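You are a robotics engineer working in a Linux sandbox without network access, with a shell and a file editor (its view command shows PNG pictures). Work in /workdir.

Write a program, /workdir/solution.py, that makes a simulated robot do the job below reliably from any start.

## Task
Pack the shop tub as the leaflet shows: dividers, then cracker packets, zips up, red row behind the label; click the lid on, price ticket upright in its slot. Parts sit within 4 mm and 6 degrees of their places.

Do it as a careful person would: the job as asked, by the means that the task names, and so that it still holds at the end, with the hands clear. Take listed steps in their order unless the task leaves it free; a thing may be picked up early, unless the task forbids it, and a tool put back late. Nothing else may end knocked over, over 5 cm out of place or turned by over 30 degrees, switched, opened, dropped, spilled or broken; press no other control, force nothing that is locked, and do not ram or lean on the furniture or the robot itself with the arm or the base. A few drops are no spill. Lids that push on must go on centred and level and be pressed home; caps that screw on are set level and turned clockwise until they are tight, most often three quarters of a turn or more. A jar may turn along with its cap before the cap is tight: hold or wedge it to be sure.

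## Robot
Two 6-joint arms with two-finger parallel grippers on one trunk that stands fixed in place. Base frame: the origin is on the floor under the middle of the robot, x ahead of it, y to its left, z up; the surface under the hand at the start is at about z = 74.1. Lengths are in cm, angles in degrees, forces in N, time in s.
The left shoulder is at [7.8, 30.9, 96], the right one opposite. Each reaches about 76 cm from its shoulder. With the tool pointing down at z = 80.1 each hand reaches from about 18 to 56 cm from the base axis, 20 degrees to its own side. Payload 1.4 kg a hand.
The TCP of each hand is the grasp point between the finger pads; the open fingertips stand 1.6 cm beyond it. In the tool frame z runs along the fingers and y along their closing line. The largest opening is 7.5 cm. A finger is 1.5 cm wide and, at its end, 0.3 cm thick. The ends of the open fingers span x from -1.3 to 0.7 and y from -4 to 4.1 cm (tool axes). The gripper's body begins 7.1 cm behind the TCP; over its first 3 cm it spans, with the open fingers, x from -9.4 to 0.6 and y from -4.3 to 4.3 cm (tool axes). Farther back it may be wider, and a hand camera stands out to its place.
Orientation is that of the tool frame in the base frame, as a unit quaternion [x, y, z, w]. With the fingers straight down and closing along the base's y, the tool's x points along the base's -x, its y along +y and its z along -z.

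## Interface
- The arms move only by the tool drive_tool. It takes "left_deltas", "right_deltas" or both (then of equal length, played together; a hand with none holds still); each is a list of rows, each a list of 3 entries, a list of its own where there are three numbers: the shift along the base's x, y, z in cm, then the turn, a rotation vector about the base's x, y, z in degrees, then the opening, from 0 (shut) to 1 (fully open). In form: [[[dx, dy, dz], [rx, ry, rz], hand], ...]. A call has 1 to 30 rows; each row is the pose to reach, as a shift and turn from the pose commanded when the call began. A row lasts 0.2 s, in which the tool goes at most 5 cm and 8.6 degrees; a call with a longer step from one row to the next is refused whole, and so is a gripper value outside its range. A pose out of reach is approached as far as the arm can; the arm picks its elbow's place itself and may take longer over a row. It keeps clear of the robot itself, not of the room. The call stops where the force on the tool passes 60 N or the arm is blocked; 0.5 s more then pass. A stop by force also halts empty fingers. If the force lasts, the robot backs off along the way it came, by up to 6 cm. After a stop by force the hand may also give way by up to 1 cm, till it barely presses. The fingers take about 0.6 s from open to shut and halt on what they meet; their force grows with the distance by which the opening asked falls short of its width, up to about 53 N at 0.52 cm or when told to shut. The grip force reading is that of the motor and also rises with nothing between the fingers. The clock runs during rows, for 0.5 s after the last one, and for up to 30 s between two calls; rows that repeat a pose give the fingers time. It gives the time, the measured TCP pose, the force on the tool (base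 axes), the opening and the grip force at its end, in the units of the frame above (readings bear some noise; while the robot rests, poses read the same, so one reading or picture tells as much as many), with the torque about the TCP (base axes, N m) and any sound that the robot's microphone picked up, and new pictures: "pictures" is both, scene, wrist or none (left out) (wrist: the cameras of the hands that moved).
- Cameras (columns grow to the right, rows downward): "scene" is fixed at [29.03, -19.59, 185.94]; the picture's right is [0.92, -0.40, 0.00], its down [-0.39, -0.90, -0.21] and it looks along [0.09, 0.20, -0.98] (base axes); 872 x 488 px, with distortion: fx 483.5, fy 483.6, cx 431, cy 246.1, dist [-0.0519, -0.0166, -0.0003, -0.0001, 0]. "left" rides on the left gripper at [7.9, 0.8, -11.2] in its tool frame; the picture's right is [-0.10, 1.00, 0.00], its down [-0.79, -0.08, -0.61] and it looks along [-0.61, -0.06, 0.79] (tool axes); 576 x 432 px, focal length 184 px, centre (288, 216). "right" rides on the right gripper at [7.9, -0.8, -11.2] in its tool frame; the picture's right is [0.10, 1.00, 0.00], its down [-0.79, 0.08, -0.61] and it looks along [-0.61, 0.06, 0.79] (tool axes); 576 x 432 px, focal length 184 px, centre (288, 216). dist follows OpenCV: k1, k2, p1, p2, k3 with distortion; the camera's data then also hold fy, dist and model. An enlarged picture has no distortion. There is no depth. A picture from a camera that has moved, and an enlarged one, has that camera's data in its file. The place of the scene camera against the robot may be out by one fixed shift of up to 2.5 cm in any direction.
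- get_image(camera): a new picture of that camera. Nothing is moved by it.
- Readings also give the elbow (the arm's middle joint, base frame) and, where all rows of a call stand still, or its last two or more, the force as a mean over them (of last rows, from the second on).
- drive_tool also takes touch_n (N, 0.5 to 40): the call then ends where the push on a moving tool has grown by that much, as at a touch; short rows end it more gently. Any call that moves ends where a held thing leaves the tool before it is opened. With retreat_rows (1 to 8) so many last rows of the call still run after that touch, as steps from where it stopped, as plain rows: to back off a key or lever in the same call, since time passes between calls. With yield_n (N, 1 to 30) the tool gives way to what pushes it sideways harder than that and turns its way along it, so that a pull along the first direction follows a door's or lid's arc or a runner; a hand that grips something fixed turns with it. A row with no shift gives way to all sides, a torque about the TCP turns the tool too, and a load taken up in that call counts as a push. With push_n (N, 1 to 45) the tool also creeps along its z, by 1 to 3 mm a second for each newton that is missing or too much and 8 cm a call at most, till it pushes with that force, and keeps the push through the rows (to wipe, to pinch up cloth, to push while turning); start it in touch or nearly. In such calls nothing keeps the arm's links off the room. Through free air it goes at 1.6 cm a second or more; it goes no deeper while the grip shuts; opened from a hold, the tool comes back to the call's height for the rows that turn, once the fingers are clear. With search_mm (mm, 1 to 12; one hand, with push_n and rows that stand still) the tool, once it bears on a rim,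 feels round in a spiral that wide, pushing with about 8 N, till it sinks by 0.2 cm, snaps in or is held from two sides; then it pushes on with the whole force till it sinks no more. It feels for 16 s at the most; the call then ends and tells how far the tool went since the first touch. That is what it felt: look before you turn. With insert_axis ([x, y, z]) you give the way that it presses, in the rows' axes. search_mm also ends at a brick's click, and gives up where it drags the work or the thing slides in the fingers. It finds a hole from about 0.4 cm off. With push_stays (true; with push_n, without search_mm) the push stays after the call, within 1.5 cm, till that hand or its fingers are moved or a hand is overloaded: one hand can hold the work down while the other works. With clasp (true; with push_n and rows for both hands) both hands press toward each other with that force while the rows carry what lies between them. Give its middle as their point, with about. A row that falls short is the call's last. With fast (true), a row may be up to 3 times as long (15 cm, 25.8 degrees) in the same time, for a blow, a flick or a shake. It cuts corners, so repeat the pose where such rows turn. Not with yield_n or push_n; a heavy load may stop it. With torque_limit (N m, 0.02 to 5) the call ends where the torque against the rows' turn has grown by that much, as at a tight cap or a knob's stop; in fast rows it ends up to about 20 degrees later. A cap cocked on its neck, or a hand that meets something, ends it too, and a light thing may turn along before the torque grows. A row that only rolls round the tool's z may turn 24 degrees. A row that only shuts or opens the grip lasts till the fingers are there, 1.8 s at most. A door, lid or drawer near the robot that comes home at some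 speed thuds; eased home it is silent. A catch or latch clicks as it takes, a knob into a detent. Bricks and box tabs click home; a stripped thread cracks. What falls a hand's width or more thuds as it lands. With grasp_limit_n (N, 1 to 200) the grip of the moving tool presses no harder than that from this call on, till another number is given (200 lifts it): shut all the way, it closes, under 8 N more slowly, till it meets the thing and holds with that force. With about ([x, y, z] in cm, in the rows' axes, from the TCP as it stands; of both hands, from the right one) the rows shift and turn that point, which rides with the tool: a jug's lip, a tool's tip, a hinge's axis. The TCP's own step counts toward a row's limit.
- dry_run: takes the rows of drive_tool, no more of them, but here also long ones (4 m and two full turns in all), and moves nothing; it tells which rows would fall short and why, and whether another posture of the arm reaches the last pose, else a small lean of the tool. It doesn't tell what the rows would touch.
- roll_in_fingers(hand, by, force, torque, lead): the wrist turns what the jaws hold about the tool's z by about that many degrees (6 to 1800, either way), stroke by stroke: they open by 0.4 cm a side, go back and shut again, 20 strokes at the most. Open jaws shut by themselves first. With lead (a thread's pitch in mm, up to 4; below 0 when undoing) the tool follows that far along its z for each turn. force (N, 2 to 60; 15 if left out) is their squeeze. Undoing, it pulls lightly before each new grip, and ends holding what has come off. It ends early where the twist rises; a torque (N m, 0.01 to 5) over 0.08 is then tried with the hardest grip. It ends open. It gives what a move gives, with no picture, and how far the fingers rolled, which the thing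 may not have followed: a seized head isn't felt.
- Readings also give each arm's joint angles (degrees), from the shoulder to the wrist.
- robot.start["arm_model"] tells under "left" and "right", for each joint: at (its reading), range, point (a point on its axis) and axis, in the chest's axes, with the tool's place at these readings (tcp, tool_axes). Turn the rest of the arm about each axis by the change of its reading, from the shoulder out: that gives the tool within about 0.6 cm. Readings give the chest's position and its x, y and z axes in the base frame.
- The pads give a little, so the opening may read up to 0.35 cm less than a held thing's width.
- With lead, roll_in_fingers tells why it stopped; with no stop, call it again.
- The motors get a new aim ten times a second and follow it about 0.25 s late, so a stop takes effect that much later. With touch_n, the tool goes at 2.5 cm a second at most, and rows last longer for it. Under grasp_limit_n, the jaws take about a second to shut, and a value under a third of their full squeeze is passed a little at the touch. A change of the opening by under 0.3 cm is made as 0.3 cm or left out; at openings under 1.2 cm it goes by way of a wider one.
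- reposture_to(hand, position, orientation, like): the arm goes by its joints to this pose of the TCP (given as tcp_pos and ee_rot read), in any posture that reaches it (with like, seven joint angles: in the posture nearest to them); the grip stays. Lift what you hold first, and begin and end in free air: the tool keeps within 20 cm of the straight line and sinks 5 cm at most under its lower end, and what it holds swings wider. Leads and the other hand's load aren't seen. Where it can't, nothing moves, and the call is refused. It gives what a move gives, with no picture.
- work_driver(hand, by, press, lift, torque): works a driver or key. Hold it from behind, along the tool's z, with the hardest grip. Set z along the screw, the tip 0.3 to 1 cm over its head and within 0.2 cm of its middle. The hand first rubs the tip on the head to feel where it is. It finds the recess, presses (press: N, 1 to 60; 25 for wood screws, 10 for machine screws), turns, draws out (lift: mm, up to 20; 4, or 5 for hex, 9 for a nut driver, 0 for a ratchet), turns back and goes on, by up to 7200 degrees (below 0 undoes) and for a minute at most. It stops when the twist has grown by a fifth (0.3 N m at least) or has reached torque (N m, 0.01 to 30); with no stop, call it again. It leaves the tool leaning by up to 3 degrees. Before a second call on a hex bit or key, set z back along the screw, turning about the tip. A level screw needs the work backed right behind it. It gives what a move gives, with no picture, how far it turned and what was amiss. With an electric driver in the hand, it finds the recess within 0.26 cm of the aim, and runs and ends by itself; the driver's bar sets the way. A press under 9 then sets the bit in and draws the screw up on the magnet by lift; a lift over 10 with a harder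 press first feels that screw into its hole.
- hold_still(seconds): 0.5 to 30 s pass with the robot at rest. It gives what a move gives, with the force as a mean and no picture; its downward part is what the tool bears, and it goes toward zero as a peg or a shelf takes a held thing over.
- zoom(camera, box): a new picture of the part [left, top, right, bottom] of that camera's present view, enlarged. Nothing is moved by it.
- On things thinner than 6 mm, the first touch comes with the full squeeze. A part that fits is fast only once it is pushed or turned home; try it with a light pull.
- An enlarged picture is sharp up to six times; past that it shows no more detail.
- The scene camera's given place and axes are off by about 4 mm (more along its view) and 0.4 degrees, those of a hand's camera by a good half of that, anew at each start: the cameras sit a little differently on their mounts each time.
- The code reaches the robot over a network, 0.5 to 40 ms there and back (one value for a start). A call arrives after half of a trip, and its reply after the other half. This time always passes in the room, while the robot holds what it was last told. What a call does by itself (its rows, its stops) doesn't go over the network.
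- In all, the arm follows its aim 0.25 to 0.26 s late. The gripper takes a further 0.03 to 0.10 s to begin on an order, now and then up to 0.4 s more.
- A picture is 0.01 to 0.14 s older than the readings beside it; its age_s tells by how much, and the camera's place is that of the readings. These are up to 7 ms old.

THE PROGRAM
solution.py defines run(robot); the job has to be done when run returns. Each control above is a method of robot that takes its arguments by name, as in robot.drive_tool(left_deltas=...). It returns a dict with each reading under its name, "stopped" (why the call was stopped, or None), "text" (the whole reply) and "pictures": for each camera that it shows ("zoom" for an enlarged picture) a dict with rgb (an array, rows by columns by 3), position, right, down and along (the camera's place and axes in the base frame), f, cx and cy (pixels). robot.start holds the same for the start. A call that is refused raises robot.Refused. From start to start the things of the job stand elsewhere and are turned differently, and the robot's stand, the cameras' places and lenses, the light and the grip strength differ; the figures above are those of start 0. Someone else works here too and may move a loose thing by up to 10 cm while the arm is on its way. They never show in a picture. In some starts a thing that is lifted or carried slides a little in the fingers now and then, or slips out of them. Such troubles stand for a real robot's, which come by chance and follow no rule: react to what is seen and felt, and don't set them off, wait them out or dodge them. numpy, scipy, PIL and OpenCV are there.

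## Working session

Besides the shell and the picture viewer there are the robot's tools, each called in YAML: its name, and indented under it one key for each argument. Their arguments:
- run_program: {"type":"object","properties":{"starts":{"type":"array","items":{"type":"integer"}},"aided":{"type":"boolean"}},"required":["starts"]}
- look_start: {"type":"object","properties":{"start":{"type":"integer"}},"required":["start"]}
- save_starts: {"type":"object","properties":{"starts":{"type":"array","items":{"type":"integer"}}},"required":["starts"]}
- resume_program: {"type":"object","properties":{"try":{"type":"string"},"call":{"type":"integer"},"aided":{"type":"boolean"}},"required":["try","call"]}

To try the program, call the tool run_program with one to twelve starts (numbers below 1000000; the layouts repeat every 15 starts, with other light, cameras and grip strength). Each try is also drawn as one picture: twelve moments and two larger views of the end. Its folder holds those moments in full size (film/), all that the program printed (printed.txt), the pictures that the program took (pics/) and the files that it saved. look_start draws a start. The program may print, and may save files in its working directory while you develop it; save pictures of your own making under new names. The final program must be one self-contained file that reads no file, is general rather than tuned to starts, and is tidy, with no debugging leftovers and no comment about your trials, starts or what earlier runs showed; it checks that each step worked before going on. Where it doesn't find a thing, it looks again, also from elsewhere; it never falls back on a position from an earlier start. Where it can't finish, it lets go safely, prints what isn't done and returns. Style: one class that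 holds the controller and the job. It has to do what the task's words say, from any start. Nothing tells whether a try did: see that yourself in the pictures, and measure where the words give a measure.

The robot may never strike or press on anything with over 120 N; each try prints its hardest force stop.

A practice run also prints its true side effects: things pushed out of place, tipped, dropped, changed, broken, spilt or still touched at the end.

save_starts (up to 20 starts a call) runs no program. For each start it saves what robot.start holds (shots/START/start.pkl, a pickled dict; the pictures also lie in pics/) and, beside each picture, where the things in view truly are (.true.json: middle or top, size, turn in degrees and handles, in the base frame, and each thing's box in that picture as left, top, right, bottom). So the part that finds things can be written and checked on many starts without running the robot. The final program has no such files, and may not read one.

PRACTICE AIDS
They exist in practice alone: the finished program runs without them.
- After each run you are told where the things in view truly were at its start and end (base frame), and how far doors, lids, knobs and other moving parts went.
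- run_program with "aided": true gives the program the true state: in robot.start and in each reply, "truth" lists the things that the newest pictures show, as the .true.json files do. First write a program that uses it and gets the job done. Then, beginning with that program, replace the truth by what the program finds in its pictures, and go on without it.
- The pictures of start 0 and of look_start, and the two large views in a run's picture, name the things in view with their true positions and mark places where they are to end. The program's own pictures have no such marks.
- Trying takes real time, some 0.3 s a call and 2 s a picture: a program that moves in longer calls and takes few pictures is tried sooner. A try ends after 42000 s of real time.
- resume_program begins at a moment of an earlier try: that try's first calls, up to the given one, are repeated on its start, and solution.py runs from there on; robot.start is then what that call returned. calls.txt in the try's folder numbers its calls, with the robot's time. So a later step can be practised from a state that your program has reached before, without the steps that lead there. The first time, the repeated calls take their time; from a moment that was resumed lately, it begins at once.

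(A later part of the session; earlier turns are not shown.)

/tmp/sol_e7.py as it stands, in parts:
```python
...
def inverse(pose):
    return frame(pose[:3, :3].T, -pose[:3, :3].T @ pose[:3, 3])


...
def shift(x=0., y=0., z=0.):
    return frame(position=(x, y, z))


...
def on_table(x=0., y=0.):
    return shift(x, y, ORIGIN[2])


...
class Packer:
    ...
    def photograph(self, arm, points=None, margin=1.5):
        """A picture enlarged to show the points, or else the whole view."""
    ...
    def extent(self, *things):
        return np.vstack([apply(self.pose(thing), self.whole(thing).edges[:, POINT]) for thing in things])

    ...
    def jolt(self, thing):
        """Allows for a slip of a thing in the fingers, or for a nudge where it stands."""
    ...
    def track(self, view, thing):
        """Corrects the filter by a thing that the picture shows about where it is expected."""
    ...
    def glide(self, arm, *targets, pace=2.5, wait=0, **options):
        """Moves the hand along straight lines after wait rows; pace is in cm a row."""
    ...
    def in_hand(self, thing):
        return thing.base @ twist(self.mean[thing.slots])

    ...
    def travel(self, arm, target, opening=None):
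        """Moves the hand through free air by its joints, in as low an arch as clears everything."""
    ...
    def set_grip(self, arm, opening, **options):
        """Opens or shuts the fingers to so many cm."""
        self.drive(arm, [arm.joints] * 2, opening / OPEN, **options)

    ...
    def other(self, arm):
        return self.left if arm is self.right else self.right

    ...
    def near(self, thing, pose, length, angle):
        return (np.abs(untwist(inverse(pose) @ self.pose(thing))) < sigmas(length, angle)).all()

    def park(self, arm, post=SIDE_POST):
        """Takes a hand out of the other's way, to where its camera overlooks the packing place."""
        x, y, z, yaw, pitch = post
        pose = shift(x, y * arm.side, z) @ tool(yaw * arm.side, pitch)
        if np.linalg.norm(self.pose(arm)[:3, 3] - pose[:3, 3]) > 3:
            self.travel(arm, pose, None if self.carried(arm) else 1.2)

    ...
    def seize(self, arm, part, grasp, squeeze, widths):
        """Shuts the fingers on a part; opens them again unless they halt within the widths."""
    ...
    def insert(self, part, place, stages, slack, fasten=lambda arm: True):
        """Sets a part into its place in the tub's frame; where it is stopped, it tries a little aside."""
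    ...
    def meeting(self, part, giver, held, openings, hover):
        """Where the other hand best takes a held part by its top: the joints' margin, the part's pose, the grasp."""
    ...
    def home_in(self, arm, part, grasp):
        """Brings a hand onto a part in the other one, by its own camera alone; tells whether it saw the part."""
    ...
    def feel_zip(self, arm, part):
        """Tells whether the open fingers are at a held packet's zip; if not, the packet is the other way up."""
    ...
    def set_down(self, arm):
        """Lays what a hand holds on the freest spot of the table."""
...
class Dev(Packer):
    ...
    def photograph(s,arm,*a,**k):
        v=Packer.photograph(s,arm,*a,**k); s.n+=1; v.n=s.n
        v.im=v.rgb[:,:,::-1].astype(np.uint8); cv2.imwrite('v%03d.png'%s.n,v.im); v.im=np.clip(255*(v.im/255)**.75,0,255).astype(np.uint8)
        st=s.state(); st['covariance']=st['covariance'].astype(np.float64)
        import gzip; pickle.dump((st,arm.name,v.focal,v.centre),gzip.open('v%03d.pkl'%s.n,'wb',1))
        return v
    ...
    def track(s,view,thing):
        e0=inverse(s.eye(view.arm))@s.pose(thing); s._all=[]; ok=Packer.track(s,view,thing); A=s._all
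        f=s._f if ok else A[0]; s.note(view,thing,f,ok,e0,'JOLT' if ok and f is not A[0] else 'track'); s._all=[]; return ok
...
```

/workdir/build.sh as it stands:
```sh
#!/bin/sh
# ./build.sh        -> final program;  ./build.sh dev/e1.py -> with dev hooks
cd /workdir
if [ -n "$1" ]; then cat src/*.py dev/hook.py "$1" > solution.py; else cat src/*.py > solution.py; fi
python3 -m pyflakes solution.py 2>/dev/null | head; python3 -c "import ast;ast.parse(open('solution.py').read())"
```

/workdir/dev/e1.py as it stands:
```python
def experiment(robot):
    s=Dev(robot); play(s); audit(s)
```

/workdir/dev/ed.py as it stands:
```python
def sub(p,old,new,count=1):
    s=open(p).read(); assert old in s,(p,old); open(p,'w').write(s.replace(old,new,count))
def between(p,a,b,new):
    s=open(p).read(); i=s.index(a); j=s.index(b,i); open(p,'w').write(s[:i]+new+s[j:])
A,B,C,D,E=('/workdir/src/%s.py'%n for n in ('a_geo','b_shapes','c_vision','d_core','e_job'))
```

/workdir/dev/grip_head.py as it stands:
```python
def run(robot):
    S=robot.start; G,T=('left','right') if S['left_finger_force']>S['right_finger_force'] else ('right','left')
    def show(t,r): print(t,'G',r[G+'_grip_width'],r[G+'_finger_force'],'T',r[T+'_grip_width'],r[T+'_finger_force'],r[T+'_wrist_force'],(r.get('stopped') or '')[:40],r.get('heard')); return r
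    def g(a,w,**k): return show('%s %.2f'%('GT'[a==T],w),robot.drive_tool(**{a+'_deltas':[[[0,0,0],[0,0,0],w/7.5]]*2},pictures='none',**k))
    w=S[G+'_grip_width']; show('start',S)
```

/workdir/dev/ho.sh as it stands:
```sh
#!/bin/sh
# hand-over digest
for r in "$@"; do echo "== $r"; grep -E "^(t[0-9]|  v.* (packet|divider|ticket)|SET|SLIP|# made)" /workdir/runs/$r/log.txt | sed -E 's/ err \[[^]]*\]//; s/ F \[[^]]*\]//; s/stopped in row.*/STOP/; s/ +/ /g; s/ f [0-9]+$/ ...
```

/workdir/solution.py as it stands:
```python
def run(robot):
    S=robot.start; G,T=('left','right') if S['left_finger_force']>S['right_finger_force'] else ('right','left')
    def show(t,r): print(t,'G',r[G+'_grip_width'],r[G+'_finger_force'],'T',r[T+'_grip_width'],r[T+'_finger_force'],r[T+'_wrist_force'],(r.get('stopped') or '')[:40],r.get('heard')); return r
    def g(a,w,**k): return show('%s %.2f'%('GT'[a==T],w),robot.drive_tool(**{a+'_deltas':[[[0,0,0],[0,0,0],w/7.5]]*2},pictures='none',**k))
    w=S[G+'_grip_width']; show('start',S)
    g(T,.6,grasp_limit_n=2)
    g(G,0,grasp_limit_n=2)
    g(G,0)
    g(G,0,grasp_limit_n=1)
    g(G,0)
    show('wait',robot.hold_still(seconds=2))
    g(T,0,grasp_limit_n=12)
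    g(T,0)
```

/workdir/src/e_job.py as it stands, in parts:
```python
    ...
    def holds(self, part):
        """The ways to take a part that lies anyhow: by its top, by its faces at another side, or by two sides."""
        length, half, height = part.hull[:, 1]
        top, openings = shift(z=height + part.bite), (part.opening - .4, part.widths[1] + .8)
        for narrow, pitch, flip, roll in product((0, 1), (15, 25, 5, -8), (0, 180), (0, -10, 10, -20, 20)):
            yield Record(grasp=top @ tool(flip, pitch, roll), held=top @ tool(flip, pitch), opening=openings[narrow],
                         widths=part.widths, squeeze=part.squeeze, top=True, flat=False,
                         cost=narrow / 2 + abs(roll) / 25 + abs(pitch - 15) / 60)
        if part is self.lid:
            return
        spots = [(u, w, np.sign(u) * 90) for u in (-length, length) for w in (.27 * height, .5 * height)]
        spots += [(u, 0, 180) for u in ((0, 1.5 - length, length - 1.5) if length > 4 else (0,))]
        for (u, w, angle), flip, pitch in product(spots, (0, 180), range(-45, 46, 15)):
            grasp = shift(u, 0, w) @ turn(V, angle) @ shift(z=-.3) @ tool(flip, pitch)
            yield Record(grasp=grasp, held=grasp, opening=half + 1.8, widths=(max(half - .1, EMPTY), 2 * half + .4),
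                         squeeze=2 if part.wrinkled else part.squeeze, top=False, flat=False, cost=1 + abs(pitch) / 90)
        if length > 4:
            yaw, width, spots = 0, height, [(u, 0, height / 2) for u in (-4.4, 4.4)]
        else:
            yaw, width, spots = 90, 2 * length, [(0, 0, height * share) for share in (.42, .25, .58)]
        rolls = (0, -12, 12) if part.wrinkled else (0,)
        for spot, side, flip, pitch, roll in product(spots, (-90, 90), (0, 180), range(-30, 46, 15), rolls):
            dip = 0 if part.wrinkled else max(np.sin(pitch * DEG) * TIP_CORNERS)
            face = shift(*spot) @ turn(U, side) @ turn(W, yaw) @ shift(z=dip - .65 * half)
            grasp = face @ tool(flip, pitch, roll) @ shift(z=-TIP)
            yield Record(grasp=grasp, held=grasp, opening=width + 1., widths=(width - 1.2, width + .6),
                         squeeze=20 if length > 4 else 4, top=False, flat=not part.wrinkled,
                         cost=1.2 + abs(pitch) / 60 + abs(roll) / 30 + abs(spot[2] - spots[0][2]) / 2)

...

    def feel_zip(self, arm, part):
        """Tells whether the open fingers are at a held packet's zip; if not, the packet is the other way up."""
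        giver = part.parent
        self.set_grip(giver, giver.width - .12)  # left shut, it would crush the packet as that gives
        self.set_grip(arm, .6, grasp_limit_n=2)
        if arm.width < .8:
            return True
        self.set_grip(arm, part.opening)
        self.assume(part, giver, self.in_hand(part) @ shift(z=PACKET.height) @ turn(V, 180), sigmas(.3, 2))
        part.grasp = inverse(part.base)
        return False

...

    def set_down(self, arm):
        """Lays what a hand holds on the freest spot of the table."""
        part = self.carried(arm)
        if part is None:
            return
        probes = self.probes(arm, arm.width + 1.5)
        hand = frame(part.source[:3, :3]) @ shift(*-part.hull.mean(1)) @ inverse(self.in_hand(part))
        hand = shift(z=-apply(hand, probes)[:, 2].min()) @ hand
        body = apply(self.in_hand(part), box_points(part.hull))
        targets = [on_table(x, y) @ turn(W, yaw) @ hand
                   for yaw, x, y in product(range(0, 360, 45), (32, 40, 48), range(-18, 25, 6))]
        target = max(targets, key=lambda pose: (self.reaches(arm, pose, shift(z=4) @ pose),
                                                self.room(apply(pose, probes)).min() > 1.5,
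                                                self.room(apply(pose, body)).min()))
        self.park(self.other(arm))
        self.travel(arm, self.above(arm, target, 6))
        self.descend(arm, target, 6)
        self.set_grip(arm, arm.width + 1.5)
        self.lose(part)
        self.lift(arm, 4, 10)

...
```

resume_program:
  try: "104_start167"
  call: 366

```text
start 167: the program ran to its end; ended at 764 s after 8 calls; force stops 0; side effects: shop bag red is still touched; picture: runs/107_start167/film.png
truly, at the start (base frame, cm): shop tub middle [53.9, -7.1, 79.5], turned -110.0 degrees; red cracker packet middle [47.9, -34.3, 79.5], turned -65.0 degrees; red cracker packet middle [53.6, -24.0, 79.5], turned -65.0 degrees; red cracker packet middle [46.5, -42.4, 79.5], turned -65.0 degrees; orange cracker packet middle [40.7, -30.2, 79.5], turned -65.0 degrees; orange cracker packet middle [59.4, -36.3, 79.5], turned -65.0 degrees; orange cracker packet middle [52.2, -32.2, 79.5], turned -65.0 degrees; green cracker packet middle [49.3, -26.1, 79.5], turned -65.0 degrees; green cracker packet middle [43.6, -36.3, 79.5], turned -65.0 degrees; green cracker packet middle [55.1, -38.3, 79.5], turned -65.0 degrees; white cracker packet middle [56.5, -30.2, 79.5], turned -65.0 degrees; white cracker packet middle [45.0, -28.1, 79.5], turned -65.0 degrees; white cracker packet middle [50.8, -40.4, 79.5], turned -65.0 degrees; short divider middle [48.8, 22.9, 78.0], turned -97.0 degrees; short divider middle [51.2, 22.6, 78.0], turned -97.0 degrees; long divider middle [53.7, 22.3, 78.0], turned -97.0 degrees
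truly, at the end (base frame, cm): shop tub middle [37.6, -1.4, 79.5], turned -90.0 degrees; red cracker packet middle [47.9, -34.3, 79.5], turned -65.0 degrees; red cracker packet middle [53.6, -24.0, 79.5], turned -65.0 degrees; red cracker packet middle [44.9, -0.4, 97.5], turned -165.0 degrees; orange cracker packet middle [40.7, -30.2, 79.5], turned -65.0 degrees; orange cracker packet middle [59.4, -36.3, 79.5], turned -65.0 degrees; orange cracker packet middle [52.2, -32.2, 79.5], turned -65.0 degrees; green cracker packet middle [49.3, -26.1, 79.5], turned -65.0 degrees; green cracker packet middle [55.1, -38.3, 79.5], turned -65.0 degrees; white cracker packet middle [56.5, -30.2, 79.5], turned -65.0 degrees; white cracker packet middle [45.0, -28.1, 79.5], turned -65.0 degrees; white cracker packet middle [50.8, -40.4, 79.5], turned -65.0 degrees; short divider middle [37.6, -4.4, 77.8], turned 0.0 degrees; short divider middle [37.6, 1.7, 77.8], turned 0.0 degrees; long divider middle [40.5, -1.4, 77.8], turned -91.0 degrees; long divider middle [37.6, -1.4, 77.8], turned -91.0 degrees
start G 4.73 3.6 T 2.42 0.0 [-0.3, -0.2, -0.9]  None
T 0.60 G 4.73 4.5 T 0.65 0.1 [0.7, 0.3, 0.1]  None
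G 0.00 G 4.73 3.8 T 0.65 0.0 [-0.5, 0.0, -0.8]  None
G 0.00 G 4.73 3.9 T 0.65 0.0 [0.0, 0.6, 0.7]  None
G 0.00 G 4.73 4.0 T 0.65 0.1 [-0.5, -0.5, -0.2]  None
G 0.00 G 4.73 4.2 T 0.65 0.1 [0.1, 0.0, 0.7]  None
wait G 4.73 4.2 T 0.65 0.1 [1.1, -1.1, -0.1]  None
T 0.00 G 4.98 6.3 T 0.08 20.7 [0.3, -0.1, 1.6]  None
T 0.00 G 4.99 5.1 T 0.08 21.1 [-0.1, 0.0, 0.6]  None
```

```bash
cd /workdir && (cat dev/grip_head.py; cat <<'E'
    g(T,.6,grasp_limit_n=2)
    g(G,w-.12,grasp_limit_n=1)
    g(G,w-.5,grasp_limit_n=1)
    g(G,w-.01)
    g(G,w+.08)
    g(G,w+.14)
    g(G,w+.2)
    g(G,w+.26)
    g(G,w+.32)
    g(G,w+.4)
E
) > solution.py
```

```text
(no output)
```

resume_program:
  try: "104_start167"
  call: 366

```text
start 167: the program ran to its end; ended at 765 s after 10 calls; force stops 0; side effects: none; picture: runs/108_start167/film.png
truly, at the start (base frame, cm): shop tub middle [53.9, -7.1, 79.5], turned -110.0 degrees; red cracker packet middle [47.9, -34.3, 79.5], turned -65.0 degrees; red cracker packet middle [53.6, -24.0, 79.5], turned -65.0 degrees; red cracker packet middle [46.5, -42.4, 79.5], turned -65.0 degrees; orange cracker packet middle [40.7, -30.2, 79.5], turned -65.0 degrees; orange cracker packet middle [59.4, -36.3, 79.5], turned -65.0 degrees; orange cracker packet middle [52.2, -32.2, 79.5], turned -65.0 degrees; green cracker packet middle [49.3, -26.1, 79.5], turned -65.0 degrees; green cracker packet middle [43.6, -36.3, 79.5], turned -65.0 degrees; green cracker packet middle [55.1, -38.3, 79.5], turned -65.0 degrees; white cracker packet middle [56.5, -30.2, 79.5], turned -65.0 degrees; white cracker packet middle [45.0, -28.1, 79.5], turned -65.0 degrees; white cracker packet middle [50.8, -40.4, 79.5], turned -65.0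 degrees; short divider middle [48.8, 22.9, 78.0], turned -97.0 degrees; short divider middle [51.2, 22.6, 78.0], turned -97.0 degrees; long divider middle [53.7, 22.3, 78.0], turned -97.0 degrees
truly, at the end (base frame, cm): shop tub middle [37.6, -1.4, 79.5], turned -90.0 degrees; red cracker packet middle [47.9, -34.3, 79.5], turned -65.0 degrees; red cracker packet middle [53.6, -24.0, 79.5], turned -65.0 degrees; red cracker packet middle [55.0, -0.8, 75.8], turned -36.0 degrees; orange cracker packet middle [40.7, -30.2, 79.5], turned -65.0 degrees; orange cracker packet middle [59.4, -36.3, 79.5], turned -65.0 degrees; orange cracker packet middle [52.2, -32.2, 79.5], turned -65.0 degrees; green cracker packet middle [49.3, -26.1, 79.5], turned -65.0 degrees; green cracker packet middle [55.1, -38.3, 79.5], turned -65.0 degrees; white cracker packet middle [56.5, -30.2, 79.5], turned -65.0 degrees; white cracker packet middle [45.0, -28.1, 79.5], turned -65.0 degrees; white cracker packet middle [50.8, -40.4, 79.5], turned -65.0 degrees; short divider middle [37.6, -4.4, 77.8], turned 0.0 degrees; short divider middle [37.6, 1.7, 77.8], turned 0.0 degrees; long divider middle [40.5, -1.4, 77.8], turned -91.0 degrees; long divider middle [37.6, -1.4, 77.8], turned -91.0 degrees
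start G 4.73 3.6 T 2.42 0.0 [-0.3, -0.2, -0.9]  None
T 0.60 G 4.73 4.5 T 0.65 0.1 [0.7, 0.3, 0.1]  None
G 4.61 G 4.73 3.8 T 0.65 0.0 [-0.5, 0.0, -0.8]  None
G 4.23 G 4.73 3.9 T 0.65 0.0 [0.0, 0.6, 0.7]  None
G 4.72 G 4.73 4.0 T 0.65 0.1 [-0.5, -0.5, -0.2]  None
G 4.81 G 4.73 4.2 T 0.65 0.1 [0.1, 0.0, 0.7]  None
G 4.87 G 4.73 4.2 T 0.65 0.1 [1.1, -1.1, -0.1]  None
G 4.93 G 4.93 0.1 T 0.65 0.1 [-0.8, 0.1, 0.0]  thud
G 4.99 G 4.93 0.1 T 0.65 0.1 [0.9, 0.6, 0.6]  None
G 5.05 G 4.93 0.1 T 0.65 0.0 [0.3, -0.7, -0.2]  None
G 5.13 G 5.23 0.9 T 0.65 0.1 [-0.7, 0.1, 0.9]  None
```

```bash
cd /workdir && (cat dev/grip_head.py | sed "s/G,T=(.*/G,T='right','left'/"; cat <<'E'
    g(G,0,grasp_limit_n=8)
    g(G,0)
    show('wait',robot.hold_still(seconds=2))
E
) > solution.py
```

```text
(no output)
```

resume_program:
  try: "104_start167"
  call: 350

```text
start 167: the program ran to its end; ended at 721 s after 3 calls; force stops 0; side effects: shop bag red broken; shop bag red is still touched; picture: runs/109_start167/film.png
truly, at the start (base frame, cm): shop tub middle [53.9, -7.1, 79.5], turned -110.0 degrees; red cracker packet middle [47.9, -34.3, 79.5], turned -65.0 degrees; red cracker packet middle [53.6, -24.0, 79.5], turned -65.0 degrees; red cracker packet middle [46.5, -42.4, 79.5], turned -65.0 degrees; orange cracker packet middle [40.7, -30.2, 79.5], turned -65.0 degrees; orange cracker packet middle [59.4, -36.3, 79.5], turned -65.0 degrees; orange cracker packet middle [52.2, -32.2, 79.5], turned -65.0 degrees; green cracker packet middle [49.3, -26.1, 79.5], turned -65.0 degrees; green cracker packet middle [43.6, -36.3, 79.5], turned -65.0 degrees; green cracker packet middle [55.1, -38.3, 79.5], turned -65.0 degrees; white cracker packet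 middle [56.5, -30.2, 79.5], turned -65.0 degrees; white cracker packet middle [45.0, -28.1, 79.5], turned -65.0 degrees; white cracker packet middle [50.8, -40.4, 79.5], turned -65.0 degrees; short divider middle [48.8, 22.9, 78.0], turned -97.0 degrees; short divider middle [51.2, 22.6, 78.0], turned -97.0 degrees; long divider middle [53.7, 22.3, 78.0], turned -97.0 degrees
truly, at the end (base frame, cm): shop tub middle [37.6, -1.4, 79.5], turned -90.0 degrees; red cracker packet middle [47.9, -34.3, 79.5], turned -65.0 degrees; red cracker packet middle [53.6, -24.0, 79.5], turned -65.0 degrees; red cracker packet middle [56.4, -3.5, 75.8], turned 49.0 degrees; orange cracker packet middle [40.7, -30.2, 79.5], turned -65.0 degrees; orange cracker packet middle [59.4, -36.3, 79.5], turned -65.0 degrees; orange cracker packet middle [52.2, -32.2, 79.5], turned -65.0 degrees; green cracker packet middle [49.3, -26.1, 79.5], turned -65.0 degrees; green cracker packet middle [43.6, -36.3, 79.5], turned -65.0 degrees; green cracker packet middle [55.1, -38.3, 79.5], turned -65.0 degrees; white cracker packet middle [56.5, -30.2, 79.5], turned -65.0 degrees; white cracker packet middle [45.0, -28.1, 79.5], turned -65.0 degrees; white cracker packet middle [50.8, -40.4, 79.5], turned -65.0 degrees; short divider middle [37.6, -4.4, 77.8], turned 0.0 degrees; short divider middle [37.6, 1.7, 77.8], turned 0.0 degrees; long divider middle [40.5, -1.4, 77.8], turned -91.0 degrees
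start G 6.3 0.3 T 1.13 0.0 [0.0, -0.8, -1.2]  None
G 0.00 G 4.72 14.5 T 1.13 0.1 [-0.1, -1.1, 0.5]  None
G 0.00 G 4.1 5.5 T 1.13 0.0 [-0.6, -1.1, -1.7]  None
wait G 4.1 5.0 T 1.13 0.1 [-0.7, -0.3, 0.0]  None
```

```bash
cd /workdir && for f in runs/09[23]_*/log.txt runs/06[5-8]_*/log.txt; do n=$(echo $f | sed 's/runs.//; s/.log.txt//'); w=$(grep "grasp_limit_n': 12" $f | sed -E 's/^t[0-9.]+ ([lr]).* w 0\.([0-9]+) .*/\1\2/; s/^r//' | head -14 | tr '\n' ' '); [ $(echo $w | wc -w) -gt 5 ] && echo $n $w; done | awk '!s[substr($1,5)]++' | head -40
```

```text
093_start161 12 04 04 04 04 04 04 08 1 1 11 04 08 06
093_start162 07 14 07 07 07 1 07 07 07 07 07 03 1
093_start163 1 07 1 07 07 09 07 07 07 07 1 09 1
093_start164 11 04 07 07 11 04 04 04 04 04 07 07
093_start165 11 08 11 04 08 11 08 11 04 08 l04 11 08 l04
093_start166 07 03 07 03 03 03 03 07 09 07 03 03 03
093_start168 06 06 09 06 06 06 12 12 06 09 12 06 09 l09
093_start169 08 04 08 08 12 04 04 08 12 04 08 12 04
093_start170 1 12 07 1 12 07 07 1 12 07 1 07 1
093_start171 06 06 06 l06 06 11 06 1 06 06 06 06 1
093_start175 13 07 13 07 07 08 07 07 08 13 07 07 07
068_start138 07 1 1 07 03 07 03 07 03 03 1 1 07
068_start139 11 13 04 06 15 04 06 11 04 l06 06 08 04
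068_start141 11 06 06 23 06 06 06 06 0 17 06 06 06 04
068_start142 06 06 06 11 03 06 08 03 03 08 14 14 03 03
068_start143 14 09 09 12 t600.7 r [ 39.57 -15.35 78.99] err [ 0.05 0.01 -0.05 0.08 -0.08 0.08] w 1.73 F [ 0. -0.3 1.7] {'grasp_limit_n': 12} l02 12 09 09 14 09 09 1 12
068_start144 11 07 l07 04 07 11 11 04 0 07 04 07 07 11
068_start145 1 07 07 06 04 04 08 09 08 1 07 08 04
068_start150 06 1 t504.1 r [34.94 -1.38 83.12] err [-0.07 0.1 0.12 -0.01 0.25 -0.35] w 1.79 F [-1. 0.3 -0.6] {'grasp_limit_n': 12} l0 1 03 03 03 03 03 03 03 06 1
068_start151 08 1 1 13 08 04 04 06 08 1 1 l04 04
068_start153 12 07 07 1 12 05 1 1 07 1 l1 1 07
068_start156 1 13 03 06 06 06 13 06 03 06 03 06 03
068_start160 07 06 12 l11 07 1 06 04 06 13 07 06 06 07
```

```bash
cd /workdir && (cat dev/grip_head.py; cat <<'E'
    g(G,w-.35)
    g(T,.6,grasp_limit_n=2)
    g(T,0,grasp_limit_n=200)
    g(T,0)
    show('wait',robot.hold_still(seconds=2))
E
) > solution.py
```

```text
(no output)
```

resume_program:
  try: "093_start165"
  call: 495

```text
start 165: the program ran to its end; ended at 917 s after 5 calls; force stops 0; side effects: shop bag white broken; shop bag white is still touched; picture: runs/110_start165/film.png
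truly, at the start (base frame, cm): shop tub middle [52.2, 3.5, 78.8], turned -78.0 degrees; red cracker packet middle [49.8, -26.6, 78.8], turned -62.0 degrees; red cracker packet middle [55.0, -16.4, 78.8], turned -62.0 degrees; red cracker packet middle [48.8, -34.6, 78.8], turned -62.0 degrees; orange cracker packet middle [42.7, -22.9, 78.8], turned -62.0 degrees; orange cracker packet middle [61.1, -28.1, 78.8], turned -62.0 degrees; orange cracker packet middle [53.9, -24.4, 78.8], turned -62.0 degrees; green cracker packet middle [50.9, -18.6, 78.8], turned -62.0 degrees; green cracker packet middle [45.7, -28.7, 78.8], turned -62.0 degrees; green cracker packet middle [57.0, -30.3, 78.8], turned -62.0 degrees; white cracker packet middle [58.0, -22.3, 78.8], turned -62.0 degrees; white cracker packet middle [46.8, -20.8, 78.8], turned -62.0 degrees; white cracker packet middle [52.9, -32.4, 78.8], turned -62.0 degrees; short divider middle [42.7, 33.9, 77.2], turned -127.0 degrees; short divider middle [44.6, 32.5, 77.2], turned -127.0 degrees; long divider middle [46.5, 31.0, 77.2], turned -127.0 degrees
truly, at the end (base frame, cm): shop tub middle [38.0, -0.8, 78.8], turned -89.0 degrees; red cracker packet middle [33.9, -0.9, 78.6], turned -89.0 degrees; red cracker packet middle [33.8, 5.0, 78.6], turned -89.0 degrees; red cracker packet middle [34.1, -6.8, 78.6], turned 91.0 degrees; orange cracker packet middle [36.8, -6.6, 78.6], turned -89.0 degrees; orange cracker packet middle [36.5, 5.0, 78.6], turned 91.0 degrees; orange cracker packet middle [36.6, -0.7, 78.6], turned -89.0 degrees; green cracker packet middle [39.4, -0.9, 78.6], turned -89.0 degrees; green cracker packet middle [39.6, -6.8, 78.6], turned -90.0 degrees; green cracker packet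 middle [39.5, 5.0, 78.6], turned 91.0 degrees; white cracker packet middle [58.0, -22.3, 78.8], turned -62.0 degrees; white cracker packet middle [45.0, 0.3, 96.1], turned 88.0 degrees; white cracker packet middle [52.9, -32.4, 78.8], turned -62.0 degrees; short divider middle [38.1, -3.7, 77.0], turned -179.0 degrees; short divider middle [38.1, 2.2, 77.0], turned -179.0 degrees; long divider middle [40.8, -0.7, 77.0], turned 90.0 degrees
start G 1.82 6.4 T 2.39 0.0 [0.1, -0.2, 0.6]  None
G 1.47 G 1.82 5.7 T 2.39 0.0 [-0.3, -0.5, 0.4]  None
T 0.60 G 1.82 5.8 T 0.57 0.1 [-0.1, -0.6, -0.7]  None
T 0.00 G 1.56 4.4 T 0.0 52.4 [-0.3, 0.5, -0.1]  None
T 0.00 G 1.56 4.2 T 0.0 53.3 [-0.6, -0.3, 1.0]  None
wait G 1.56 4.6 T 0.0 53.1 [-0.6, -0.2, 0.3]  None
```

```bash
cd /workdir && (cat dev/grip_head.py; cat <<'E'
    g(T,.6,grasp_limit_n=2)
    g(T,.04)
    g(T,.04)
    g(G,w+1.4)
    g(T,0,grasp_limit_n=12)
    g(T,0)
E
) > solution.py
```

```text
(no output)
```

resume_program:
  try: "093_start165"
  call: 495

```text
start 165: the program ran to its end; ended at 916 s after 6 calls; force stops 0; side effects: shop bag white broken; shop bag white is still touched; picture: runs/111_start165/film.png
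truly, at the start (base frame, cm): shop tub middle [52.2, 3.5, 78.8], turned -78.0 degrees; red cracker packet middle [49.8, -26.6, 78.8], turned -62.0 degrees; red cracker packet middle [55.0, -16.4, 78.8], turned -62.0 degrees; red cracker packet middle [48.8, -34.6, 78.8], turned -62.0 degrees; orange cracker packet middle [42.7, -22.9, 78.8], turned -62.0 degrees; orange cracker packet middle [61.1, -28.1, 78.8], turned -62.0 degrees; orange cracker packet middle [53.9, -24.4, 78.8], turned -62.0 degrees; green cracker packet middle [50.9, -18.6, 78.8], turned -62.0 degrees; green cracker packet middle [45.7, -28.7, 78.8], turned -62.0 degrees; green cracker packet middle [57.0, -30.3, 78.8], turned -62.0 degrees; white cracker packet middle [58.0, -22.3, 78.8], turned -62.0 degrees; white cracker packet middle [46.8, -20.8, 78.8], turned -62.0 degrees; white cracker packet middle [52.9, -32.4, 78.8], turned -62.0 degrees; short divider middle [42.7, 33.9, 77.2], turned -127.0 degrees; short divider middle [44.6, 32.5, 77.2], turned -127.0 degrees; long divider middle [46.5, 31.0, 77.2], turned -127.0 degrees
truly, at the end (base frame, cm): shop tub middle [38.0, -0.8, 78.8], turned -89.0 degrees; red cracker packet middle [33.9, -0.9, 78.6], turned -89.0 degrees; red cracker packet middle [33.8, 5.0, 78.6], turned -89.0 degrees; red cracker packet middle [34.1, -6.8, 78.6], turned 91.0 degrees; orange cracker packet middle [36.8, -6.6, 78.6], turned -89.0 degrees; orange cracker packet middle [36.5, 5.0, 78.6], turned 91.0 degrees; orange cracker packet middle [36.6, -0.7, 78.6], turned -89.0 degrees; green cracker packet middle [39.4, -0.9, 78.6], turned -89.0 degrees; green cracker packet middle [39.6, -6.8, 78.6], turned -90.0 degrees; green cracker packet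 middle [39.5, 5.0, 78.6], turned 91.0 degrees; white cracker packet middle [58.0, -22.3, 78.8], turned -62.0 degrees; white cracker packet middle [45.0, 0.3, 96.1], turned 88.0 degrees; white cracker packet middle [52.9, -32.4, 78.8], turned -62.0 degrees; short divider middle [38.1, -3.7, 77.0], turned -179.0 degrees; short divider middle [38.1, 2.2, 77.0], turned -179.0 degrees; long divider middle [40.8, -0.7, 77.0], turned 90.0 degrees
start G 1.82 6.4 T 2.39 0.0 [0.1, -0.2, 0.6]  None
T 0.60 G 1.82 5.7 T 0.57 0.0 [-0.5, -0.5, 0.1]  None
T 0.04 G 1.48 2.0 T 0.04 25.1 [-1.3, -0.3, 0.4]  None
T 0.04 G 1.48 2.4 T 0.04 24.2 [-0.5, 0.2, -0.3]  None
G 3.22 G 3.19 0.1 T 0.04 25.7 [-0.5, 0.6, -0.4]  None
T 0.00 G 3.19 0.0 T 0.04 25.4 [0.0, -0.5, 0.2]  None
T 0.00 G 3.19 0.1 T 0.04 25.2 [-0.1, 0.3, 0.0]  None
```

resume_program:
  try: "104_start167"
  call: 366

```text
start 167: the program ran to its end; ended at 761 s after 6 calls; force stops 0; side effects: shop bag red broken; shop bag red is still touched; picture: runs/112_start167/film.png
truly, at the start (base frame, cm): shop tub middle [53.9, -7.1, 79.5], turned -110.0 degrees; red cracker packet middle [47.9, -34.3, 79.5], turned -65.0 degrees; red cracker packet middle [53.6, -24.0, 79.5], turned -65.0 degrees; red cracker packet middle [46.5, -42.4, 79.5], turned -65.0 degrees; orange cracker packet middle [40.7, -30.2, 79.5], turned -65.0 degrees; orange cracker packet middle [59.4, -36.3, 79.5], turned -65.0 degrees; orange cracker packet middle [52.2, -32.2, 79.5], turned -65.0 degrees; green cracker packet middle [49.3, -26.1, 79.5], turned -65.0 degrees; green cracker packet middle [43.6, -36.3, 79.5], turned -65.0 degrees; green cracker packet middle [55.1, -38.3, 79.5], turned -65.0 degrees; white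 cracker packet middle [56.5, -30.2, 79.5], turned -65.0 degrees; white cracker packet middle [45.0, -28.1, 79.5], turned -65.0 degrees; white cracker packet middle [50.8, -40.4, 79.5], turned -65.0 degrees; short divider middle [48.8, 22.9, 78.0], turned -97.0 degrees; short divider middle [51.2, 22.6, 78.0], turned -97.0 degrees; long divider middle [53.7, 22.3, 78.0], turned -97.0 degrees
truly, at the end (base frame, cm): shop tub middle [37.6, -1.4, 79.5], turned -90.0 degrees; red cracker packet middle [47.9, -34.3, 79.5], turned -65.0 degrees; red cracker packet middle [53.6, -24.0, 79.5], turned -65.0 degrees; red cracker packet middle [44.9, -0.4, 97.5], turned -164.0 degrees; orange cracker packet middle [40.7, -30.2, 79.5], turned -65.0 degrees; orange cracker packet middle [59.4, -36.3, 79.5], turned -65.0 degrees; orange cracker packet middle [52.2, -32.2, 79.5], turned -65.0 degrees; green cracker packet middle [49.3, -26.1, 79.5], turned -65.0 degrees; green cracker packet middle [55.1, -38.3, 79.5], turned -65.0 degrees; white cracker packet middle [56.5, -30.2, 79.5], turned -65.0 degrees; white cracker packet middle [45.0, -28.1, 79.5], turned -65.0 degrees; white cracker packet middle [50.8, -40.4, 79.5], turned -65.0 degrees; short divider middle [37.6, -4.4, 77.8], turned 0.0 degrees; short divider middle [37.6, 1.7, 77.8], turned 0.0 degrees; long divider middle [40.5, -1.4, 77.8], turned -91.0 degrees; long divider middle [37.6, -1.4, 77.8], turned -91.0 degrees
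start G 4.73 3.6 T 2.42 0.0 [-0.3, -0.2, -0.9]  None
T 0.60 G 4.73 4.5 T 0.65 0.1 [0.7, 0.3, 0.1]  None
T 0.04 G 4.93 6.6 T 0.07 20.6 [-0.2, -1.3, -1.0]  None
T 0.04 G 4.94 6.9 T 0.07 20.6 [-1.0, -0.4, 0.0]  None
G 6.13 G 6.14 0.1 T 0.07 20.7 [0.4, -0.4, 0.2]  None
T 0.00 G 6.14 0.0 T 0.07 19.9 [0.6, -0.2, 0.4]  None
T 0.00 G 6.14 0.0 T 0.07 20.6 [-0.9, 0.5, 0.0]  None
```

```bash
cd /workdir && (cat dev/grip_head.py; cat <<'E'
    g(G,0,grasp_limit_n=1)
    g(T,.6,grasp_limit_n=2)
    g(T,.04)
    g(T,.04)
    g(G,w+1.4)
E
) > solution.py
```

```text
(no output)
```

resume_program:
  try: "093_start165"
  call: 495

```text
start 165: the program ran to its end; ended at 915 s after 5 calls; force stops 0; side effects: shop bag white is still touched; picture: runs/113_start165/film.png
truly, at the start (base frame, cm): shop tub middle [52.2, 3.5, 78.8], turned -78.0 degrees; red cracker packet middle [49.8, -26.6, 78.8], turned -62.0 degrees; red cracker packet middle [55.0, -16.4, 78.8], turned -62.0 degrees; red cracker packet middle [48.8, -34.6, 78.8], turned -62.0 degrees; orange cracker packet middle [42.7, -22.9, 78.8], turned -62.0 degrees; orange cracker packet middle [61.1, -28.1, 78.8], turned -62.0 degrees; orange cracker packet middle [53.9, -24.4, 78.8], turned -62.0 degrees; green cracker packet middle [50.9, -18.6, 78.8], turned -62.0 degrees; green cracker packet middle [45.7, -28.7, 78.8], turned -62.0 degrees; green cracker packet middle [57.0, -30.3, 78.8], turned -62.0 degrees; white cracker packet middle [58.0, -22.3, 78.8], turned -62.0 degrees; white cracker packet middle [46.8, -20.8, 78.8], turned -62.0 degrees; white cracker packet middle [52.9, -32.4, 78.8], turned -62.0 degrees; short divider middle [42.7, 33.9, 77.2], turned -127.0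 degrees; short divider middle [44.6, 32.5, 77.2], turned -127.0 degrees; long divider middle [46.5, 31.0, 77.2], turned -127.0 degrees
truly, at the end (base frame, cm): shop tub middle [38.0, -0.8, 78.8], turned -89.0 degrees; red cracker packet middle [33.9, -0.9, 78.6], turned -89.0 degrees; red cracker packet middle [33.8, 5.0, 78.6], turned -89.0 degrees; red cracker packet middle [34.1, -6.8, 78.6], turned 91.0 degrees; orange cracker packet middle [36.8, -6.6, 78.6], turned -89.0 degrees; orange cracker packet middle [36.5, 5.0, 78.6], turned 91.0 degrees; orange cracker packet middle [36.6, -0.7, 78.6], turned -89.0 degrees; green cracker packet middle [39.4, -0.9, 78.6], turned -89.0 degrees; green cracker packet middle [39.6, -6.8, 78.6], turned -90.0 degrees; green cracker packet middle [39.5, 5.0, 78.6], turned 91.0 degrees; white cracker packet middle [58.0, -22.3, 78.8], turned -62.0 degrees; white cracker packet middle [45.1, 0.3, 96.1], turned 88.0 degrees; white cracker packet middle [52.9, -32.4, 78.8], turned -62.0 degrees; short divider middle [38.1, -3.7, 77.0], turned -179.0 degrees; short divider middle [38.1, 2.2, 77.0], turned -179.0 degrees; long divider middle [40.8, -0.7, 77.0], turned 90.0 degrees
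start G 1.82 6.4 T 2.39 0.0 [0.1, -0.2, 0.6]  None
G 0.00 G 1.75 4.4 T 2.39 0.0 [-0.3, -0.5, 0.4]  None
T 0.60 G 1.75 4.5 T 0.57 0.1 [0.6, 0.3, -0.3]  None
T 0.04 G 1.67 2.1 T 0.04 26.0 [-0.5, -0.1, 0.4]  None
T 0.04 G 1.67 1.4 T 0.04 25.7 [0.3, 0.5, -0.1]  None
G 3.22 G 3.19 0.0 T 0.04 26.0 [0.6, 0.1, 0.6]  None
```

```bash
cd /workdir && python3 - <<'E'
import sys; sys.path.insert(0,'dev')
from ed import *
between(E,'    def feel_zip(','    def set_down(','''    def take_over(self, arm, part, grasp):
        """Shuts a hand on a part's top and opens the other; of a packet it first feels that this is the thin end."""
        giver, width, thin = part.parent, part.parent.width, True
        if part.wrinkled:
            self.set_grip(giver, 0, grasp_limit_n=1)  # to give way, as a packet changes shape when its zip is squeezed
            self.set_grip(arm, .6, grasp_limit_n=1.5)
            thin = arm.width < .8
        if thin and self.seize(arm, part, grasp, part.squeeze, (EMPTY, .8)):
            self.set_grip(giver, width + 1.4, grasp_limit_n=200)
            return True
        self.set_grip(arm, part.opening)
        return False

    def hand_over(self, part, hover):
        """Passes a part to the other hand, which takes it by its top; tells whether that worked."""
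        giver, taker = part.parent, self.other(part.parent)
        for _ in range(5):
            _, pose, grasp = self.meeting(part, giver, inverse(self.in_hand(part)), [giver.width], hover)
            if pose is None:
                break
            self.park(taker)
            self.travel(giver, pose @ inverse(self.in_hand(part)))
            self.track(self.photograph(giver, self.extent(part), 4.), part)
            if not self.near(part, pose, 2, 15):
                continue
            seen = self.home_in(taker, part, grasp)
            taken = seen and self.take_over(taker, part, grasp)
            free = giver if taken else taker
            self.glide(free, self.pose(free) @ shift(z=-7), pace=1.)
            if taken:
                part.source = on_table(*pose[:2, 3])
            if taken or seen and part.wrinkled:
                return taken
            self.jolt(part)
        return False

''')
sub(E,"squeeze=2 if part.wrinkled else part.squeeze, top=False, flat=False, cost=1 + abs(pitch) / 90)","squeeze=1.5 if part.wrinkled else part.squeeze, top=False, flat=False,\n                         cost=1 + abs(pitch) / 90)")
sub(E,"squeeze=20 if length > 4 else 4, top","squeeze=20 if length > 4 else 3, top")
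E
grep -n "TICKET =\|PLATE =" src/b_shapes.py; python3 dev/lint.py
```

```text
16:PLATE = Record(long=9.085, short=5.615, height=5.3, half=.1)
23:TICKET = Record(width=2.92, height=4.83, band=3.87)
once ['run', '__init__']
vantage unused {'self'}
bearing unused {'self'}
height unused {'self'}
undefined {'exact', 'wait', 'trouble', 'pace'}
1964 lines
```

```bash
cd /workdir && ./build.sh dev/e7.py
```

```text
(no output)
```

resume_program:
  try: "093_start167"
  call: 257
  aided: true

```text
start 167: the program ran to its end; ended at 777 s after 137 calls; force stops 0; side effects: none; picture: runs/114_start167/film.png
truly, at the start (base frame, cm): shop tub middle [53.9, -7.1, 79.5], turned -110.0 degrees; red cracker packet middle [47.9, -34.3, 79.5], turned -65.0 degrees; red cracker packet middle [53.6, -24.0, 79.5], turned -65.0 degrees; red cracker packet middle [46.5, -42.4, 79.5], turned -65.0 degrees; orange cracker packet middle [40.7, -30.2, 79.5], turned -65.0 degrees; orange cracker packet middle [59.4, -36.3, 79.5], turned -65.0 degrees; orange cracker packet middle [52.2, -32.2, 79.5], turned -65.0 degrees; green cracker packet middle [49.3, -26.1, 79.5], turned -65.0 degrees; green cracker packet middle [43.6, -36.3, 79.5], turned -65.0 degrees; green cracker packet middle [55.1, -38.3, 79.5], turned -65.0 degrees; white cracker packet middle [56.5, -30.2, 79.5], turned -65.0 degrees; white cracker packet middle [45.0, -28.1, 79.5], turned -65.0 degrees; white cracker packet middle [50.8, -40.4, 79.5], turned -65.0 degrees; short divider middle [48.8, 22.9, 78.0], turned -97.0 degrees; short divider middle [51.2, 22.6, 78.0], turned -97.0 degrees; long divider middle [53.7, 22.3, 78.0], turned -97.0 degrees
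truly, at the end (base frame, cm): shop tub middle [37.6, -1.4, 79.5], turned -91.0 degrees; red cracker packet middle [47.9, -34.3, 79.5], turned -65.0 degrees; red cracker packet middle [53.6, -24.0, 79.5], turned -65.0 degrees; red cracker packet middle [33.2, -7.4, 79.4], turned -91.0 degrees; orange cracker packet middle [40.7, -30.2, 79.5], turned -65.0 degrees; orange cracker packet middle [59.4, -36.3, 79.5], turned -65.0 degrees; orange cracker packet middle [52.2, -32.2, 79.5], turned -65.0 degrees; green cracker packet middle [49.3, -26.1, 79.5], turned -65.0 degrees; green cracker packet middle [43.6, -36.3, 79.5], turned -65.0 degrees; green cracker packet middle [55.1, -38.3, 79.5], turned -65.0 degrees; white cracker packet middle [56.5, -30.2, 79.5], turned -65.0 degrees; white cracker packet middle [45.0, -28.1, 79.5], turned -65.0 degrees; white cracker packet middle [50.8, -40.4, 79.5], turned -65.0 degrees; short divider middle [37.5, -4.4, 77.8], turned -1.0 degrees; short divider middle [37.6, 1.7, 77.8], turned -1.0 degrees; long divider middle [40.5, -1.4, 77.8], turned -91.0 degrees
resume (np.float64(0.0), '093_start167', 'hunted257')

AUDIT pac12 37.49 y26 t0; div3 0.18 y0 t1;
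real 396 s
```

resume_program:
  try: "093_start175"
  call: 574
  aided: true

```text
start 175: the program ran to its end; ended at 1336 s after 57 calls; force stops 0; side effects: shop bag orange broken; picture: runs/115_start175/film.png
truly, at the start (base frame, cm): shop tub middle [55.3, -2.6, 79.5], turned -88.0 degrees; red cracker packet middle [49.8, -26.5, 79.5], turned -92.0 degrees; red cracker packet middle [59.4, -20.2, 79.5], turned -92.0 degrees; red cracker packet middle [44.9, -33.0, 79.5], turned -92.0 degrees; orange cracker packet middle [45.4, -19.7, 79.5], turned -92.0 degrees; orange cracker packet middle [58.9, -33.5, 79.5], turned -92.0 degrees; orange cracker packet middle [54.5, -26.7, 79.5], turned -92.0 degrees; green cracker packet middle [54.7, -20.1, 79.5], turned -92.0 degrees; green cracker packet middle [45.2, -26.4, 79.5], turned -92.0 degrees; green cracker packet middle [54.3, -33.3, 79.5], turned -92.0 degrees; white cracker packet middle [59.2, -26.8, 79.5], turned -92.0 degrees; white cracker packet middle [50.1, -19.9, 79.5], turned -92.0 degrees; white cracker packet middle [49.6, -33.1, 79.5], turned -92.0 degrees; short divider middle [45.1, 32.4, 77.9], turned -76.0 degrees; short divider middle [47.5, 33.0, 77.9], turned -76.0 degrees; long divider middle [49.8, 33.5, 77.9], turned -76.0 degrees
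truly, at the end (base frame, cm): shop tub middle [39.1, -1.4, 79.5], turned -90.0 degrees; red cracker packet middle [34.8, -1.3, 79.3], turned -90.0 degrees; red cracker packet middle [34.9, 4.6, 79.3], turned -90.0 degrees; red cracker packet middle [34.8, -7.3, 79.3], turned -90.0 degrees; orange cracker packet middle [37.8, -7.4, 79.3], turned -90.0 degrees; orange cracker packet middle [37.8, 4.2, 79.3], turned 89.0 degrees; orange cracker packet middle [37.8, -1.6, 79.3], turned -90.0 degrees; green cracker packet middle [54.7, -20.1, 79.5], turned -92.0 degrees; green cracker packet middle [45.2, -26.4, 79.5], turned -92.0 degrees; green cracker packet middle [54.3, -33.3, 79.5], turned -92.0 degrees; white cracker packet middle [59.2, -26.8, 79.5], turned -92.0 degrees; white cracker packet middle [50.1, -19.9, 79.5], turned -92.0 degrees; white cracker packet middle [49.6, -33.1, 79.5], turned -92.0 degrees; short divider middle [39.1, -4.4, 77.8], turned 0.0 degrees; short divider middle [39.1, 1.5, 77.8], turned 0.0 degrees; long divider middle [41.9, -1.5, 77.8], turned -90.0 degrees
resume (np.float64(0.19999999999999218), '093_start175', 'hunted574')

AUDIT pac12 30.21 y2 t0; div3 0.15 y0 t0;
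real 136 s
```

resume_program:
  try: "093_start165"
  call: 468
  aided: true

```text
start 165: the program ran to its end; ended at 947 s after 67 calls; force stops 0; side effects: shop bag white broken; picture: runs/116_start165/film.png
truly, at the start (base frame, cm): shop tub middle [52.2, 3.5, 78.8], turned -78.0 degrees; red cracker packet middle [49.8, -26.6, 78.8], turned -62.0 degrees; red cracker packet middle [55.0, -16.4, 78.8], turned -62.0 degrees; red cracker packet middle [48.8, -34.6, 78.8], turned -62.0 degrees; orange cracker packet middle [42.7, -22.9, 78.8], turned -62.0 degrees; orange cracker packet middle [61.1, -28.1, 78.8], turned -62.0 degrees; orange cracker packet middle [53.9, -24.4, 78.8], turned -62.0 degrees; green cracker packet middle [50.9, -18.6, 78.8], turned -62.0 degrees; green cracker packet middle [45.7, -28.7, 78.8], turned -62.0 degrees; green cracker packet middle [57.0, -30.3, 78.8], turned -62.0 degrees; white cracker packet middle [58.0, -22.3, 78.8], turned -62.0 degrees; white cracker packet middle [46.8, -20.8, 78.8], turned -62.0 degrees; white cracker packet middle [52.9, -32.4, 78.8], turned -62.0 degrees; short divider middle [42.7, 33.9, 77.2], turned -127.0 degrees; short divider middle [44.6, 32.5, 77.2], turned -127.0 degrees; long divider middle [46.5, 31.0, 77.2], turned -127.0 degrees
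truly, at the end (base frame, cm): shop tub middle [35.8, 0.2, 78.8], turned -90.0 degrees; red cracker packet middle [31.6, 0.2, 78.6], turned -90.0 degrees; red cracker packet middle [31.6, 6.1, 78.6], turned -90.0 degrees; red cracker packet middle [31.8, -5.7, 78.6], turned 90.0 degrees; orange cracker packet middle [34.4, -5.5, 78.6], turned -90.0 degrees; orange cracker packet middle [34.3, 6.1, 78.6], turned 90.0 degrees; orange cracker packet middle [34.3, 0.4, 78.6], turned -90.0 degrees; green cracker packet middle [37.2, 0.2, 78.6], turned -90.0 degrees; green cracker packet middle [37.2, -5.8, 78.6], turned -90.0 degrees; green cracker packet middle [37.3, 6.1, 78.6], turned 90.0 degrees; white cracker packet middle [58.0, -22.3, 78.8], turned -62.0 degrees; white cracker packet middle [40.0, -5.6, 78.6], turned 90.0 degrees; white cracker packet middle [52.9, -32.4, 78.8], turned -62.0 degrees; short divider middle [35.8, -2.8, 77.0], turned -180.0 degrees; short divider middle [35.8, 3.1, 77.0], turned -180.0 degrees; long divider middle [38.6, 0.1, 77.0], turned 90.0 degrees
resume (np.float64(0.0), '093_start165', 'hunted468')

AUDIT pac12 30.81 y28 t0; div3 0.11 y0 t0;
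real 168 s
```

```bash
cd /workdir && sed -i 's/if(w\[k\]!=$4)/if(w[k]!=$4 || \/grasp\/)/' dev/ho.sh; sh dev/ho.sh 114_start167 115_start175 116_start165 | grep -E "^(==|t)" | grep -E "==|grasp"; sh dev/ho.sh 115_start175 | tail -14 | cut -c1-90
```

```text
== 114_start167
t519.4 l w 1.93 g 2.0 grasp_limit_n: 1.5 ; 
t549.8 l w 1.93 g 2.1 grasp_limit_n: 1 ; t551.7 r w 0.6 g 0.0 grasp_limit_n: 1.5 ; t552.6 r w 0.0 g 10.9 grasp_limit_n: 12 ; t553.7 r w 0.6 g 0.2 ; t554.9 r w 2.4 g 0.0 ; t564.6 r w 1.2 g 0.1 ; t578.4 l w 3.43 g 0.1 ; 
t709.8 l w 5.05 g 2.5 grasp_limit_n: 3 ; 
t739.0 l w 5.05 g 3.0 grasp_limit_n: 1 ; t741.0 r w 0.6 g 0.0 grasp_limit_n: 1.5 ; t742.6 r w 0.08 g 26.6 grasp_limit_n: 12 ; t743.7 l w 6.42 g 0.1 grasp_limit_n: 200 ; t751.8 l w 1.24 g 0.2 ; t758.7 r w 0.07 g 25.8 ; 
== 115_start175
t1265.0 l w 4.61 g 2.4 grasp_limit_n: 3 ; t1267.1 l w 4.62 g 2.3 ; 
t1299.0 l w 4.62 g 3.2 grasp_limit_n: 1 ; t1301.5 r w 0.57 g 0.1 grasp_limit_n: 1.5 ; t1302.9 r w 0.08 g 32.0 grasp_limit_n: 12 ; t1303.9 l w 6.01 g 0.0 grasp_limit_n: 200 ; t1310.2 l w 1.25 g 0.0 ; 
== 116_start165
t850.7 r w 1.6 g 3.0 grasp_limit_n: 1.5 ; 
t884.2 r w 1.6 g 3.4 grasp_limit_n: 1 ; t886.2 l w 0.57 g 0.2 grasp_limit_n: 1.5 ; t887.1 l w 0.04 g 25.4 grasp_limit_n: 12 ; t888.2 r w 2.96 g 0.1 grasp_limit_n: 200 ; t895.4 r w 1.18 g 0.1 ; 
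t912.2 r w 2.58 g 0.1 ; t917.8 r w 0.27 g 31.8 grasp_limit_n: 30 ; t920.6 r w 2.66 g 0.0 ; t927.0 r w 1.25 g 0.1 ; 
t1265.0 l w 4.61 g 2.4 grasp_limit_n: 3 ; t1267.1 l w 4.62 g 2.3 ; 
 v239 l JOLT ok sc 0.83 n 57 sur 2.4 d [-0.02 0.3 -0.71 -3.58 0.05 -0.14]
t1283.7 r w 2.39 g 0.1 ; 
 v240 r track ok sc 0.91 n 51 sur 0.2 d [ 0.02 -0.08 -0.07 0.3 0.36 -0.52]
 v241 r track ok sc 0.93 n 47 sur 0.2 d [ 0.03 0.12 -0.05 -0.06 0.09 -0.15]
 v242 r track ok sc 0.74 n 27 sur 0.0 d [-0.01 0.03 0.01 0.08 -0.01 0.05]
 v243 r track ok sc 0.73 n 23 sur 0.0 d [ 0.02 0.03 0.02 0.07 -0.05 0.03]
t1299.0 l w 4.62 g 3.2 grasp_limit_n: 1 ; t1301.5 r w 0.57 g 0.1 grasp_limit_n: 1.5 ; t130
 v244 l track ok sc 0.56 n 41 sur 0.2 d [ 0.29 0.09 -0.07 0.4 -1.5 0.15]
 v245 l JOLT ok sc 0.71 n 50 sur 0.6 d [-0.13 -0.14 0.25 -0.86 0.66 0.05]
 v246 r JOLT ok sc 0.88 n 43 sur 0.3 d [ 0.41 0.08 0.03 0.44 -1.71 0.11]
 v247 l track ok sc 0.80 n 57 sur 0.3 d [-0.15 0.02 0.13 -0.03 1. 0.19]
 v248 r track ok sc 0.89 n 42 sur 0.1 d [ 0.02 0.01 0.01 0.09 -0.06 0.12]
t1332.5 r w 0.97 g 0.0 ; 
```

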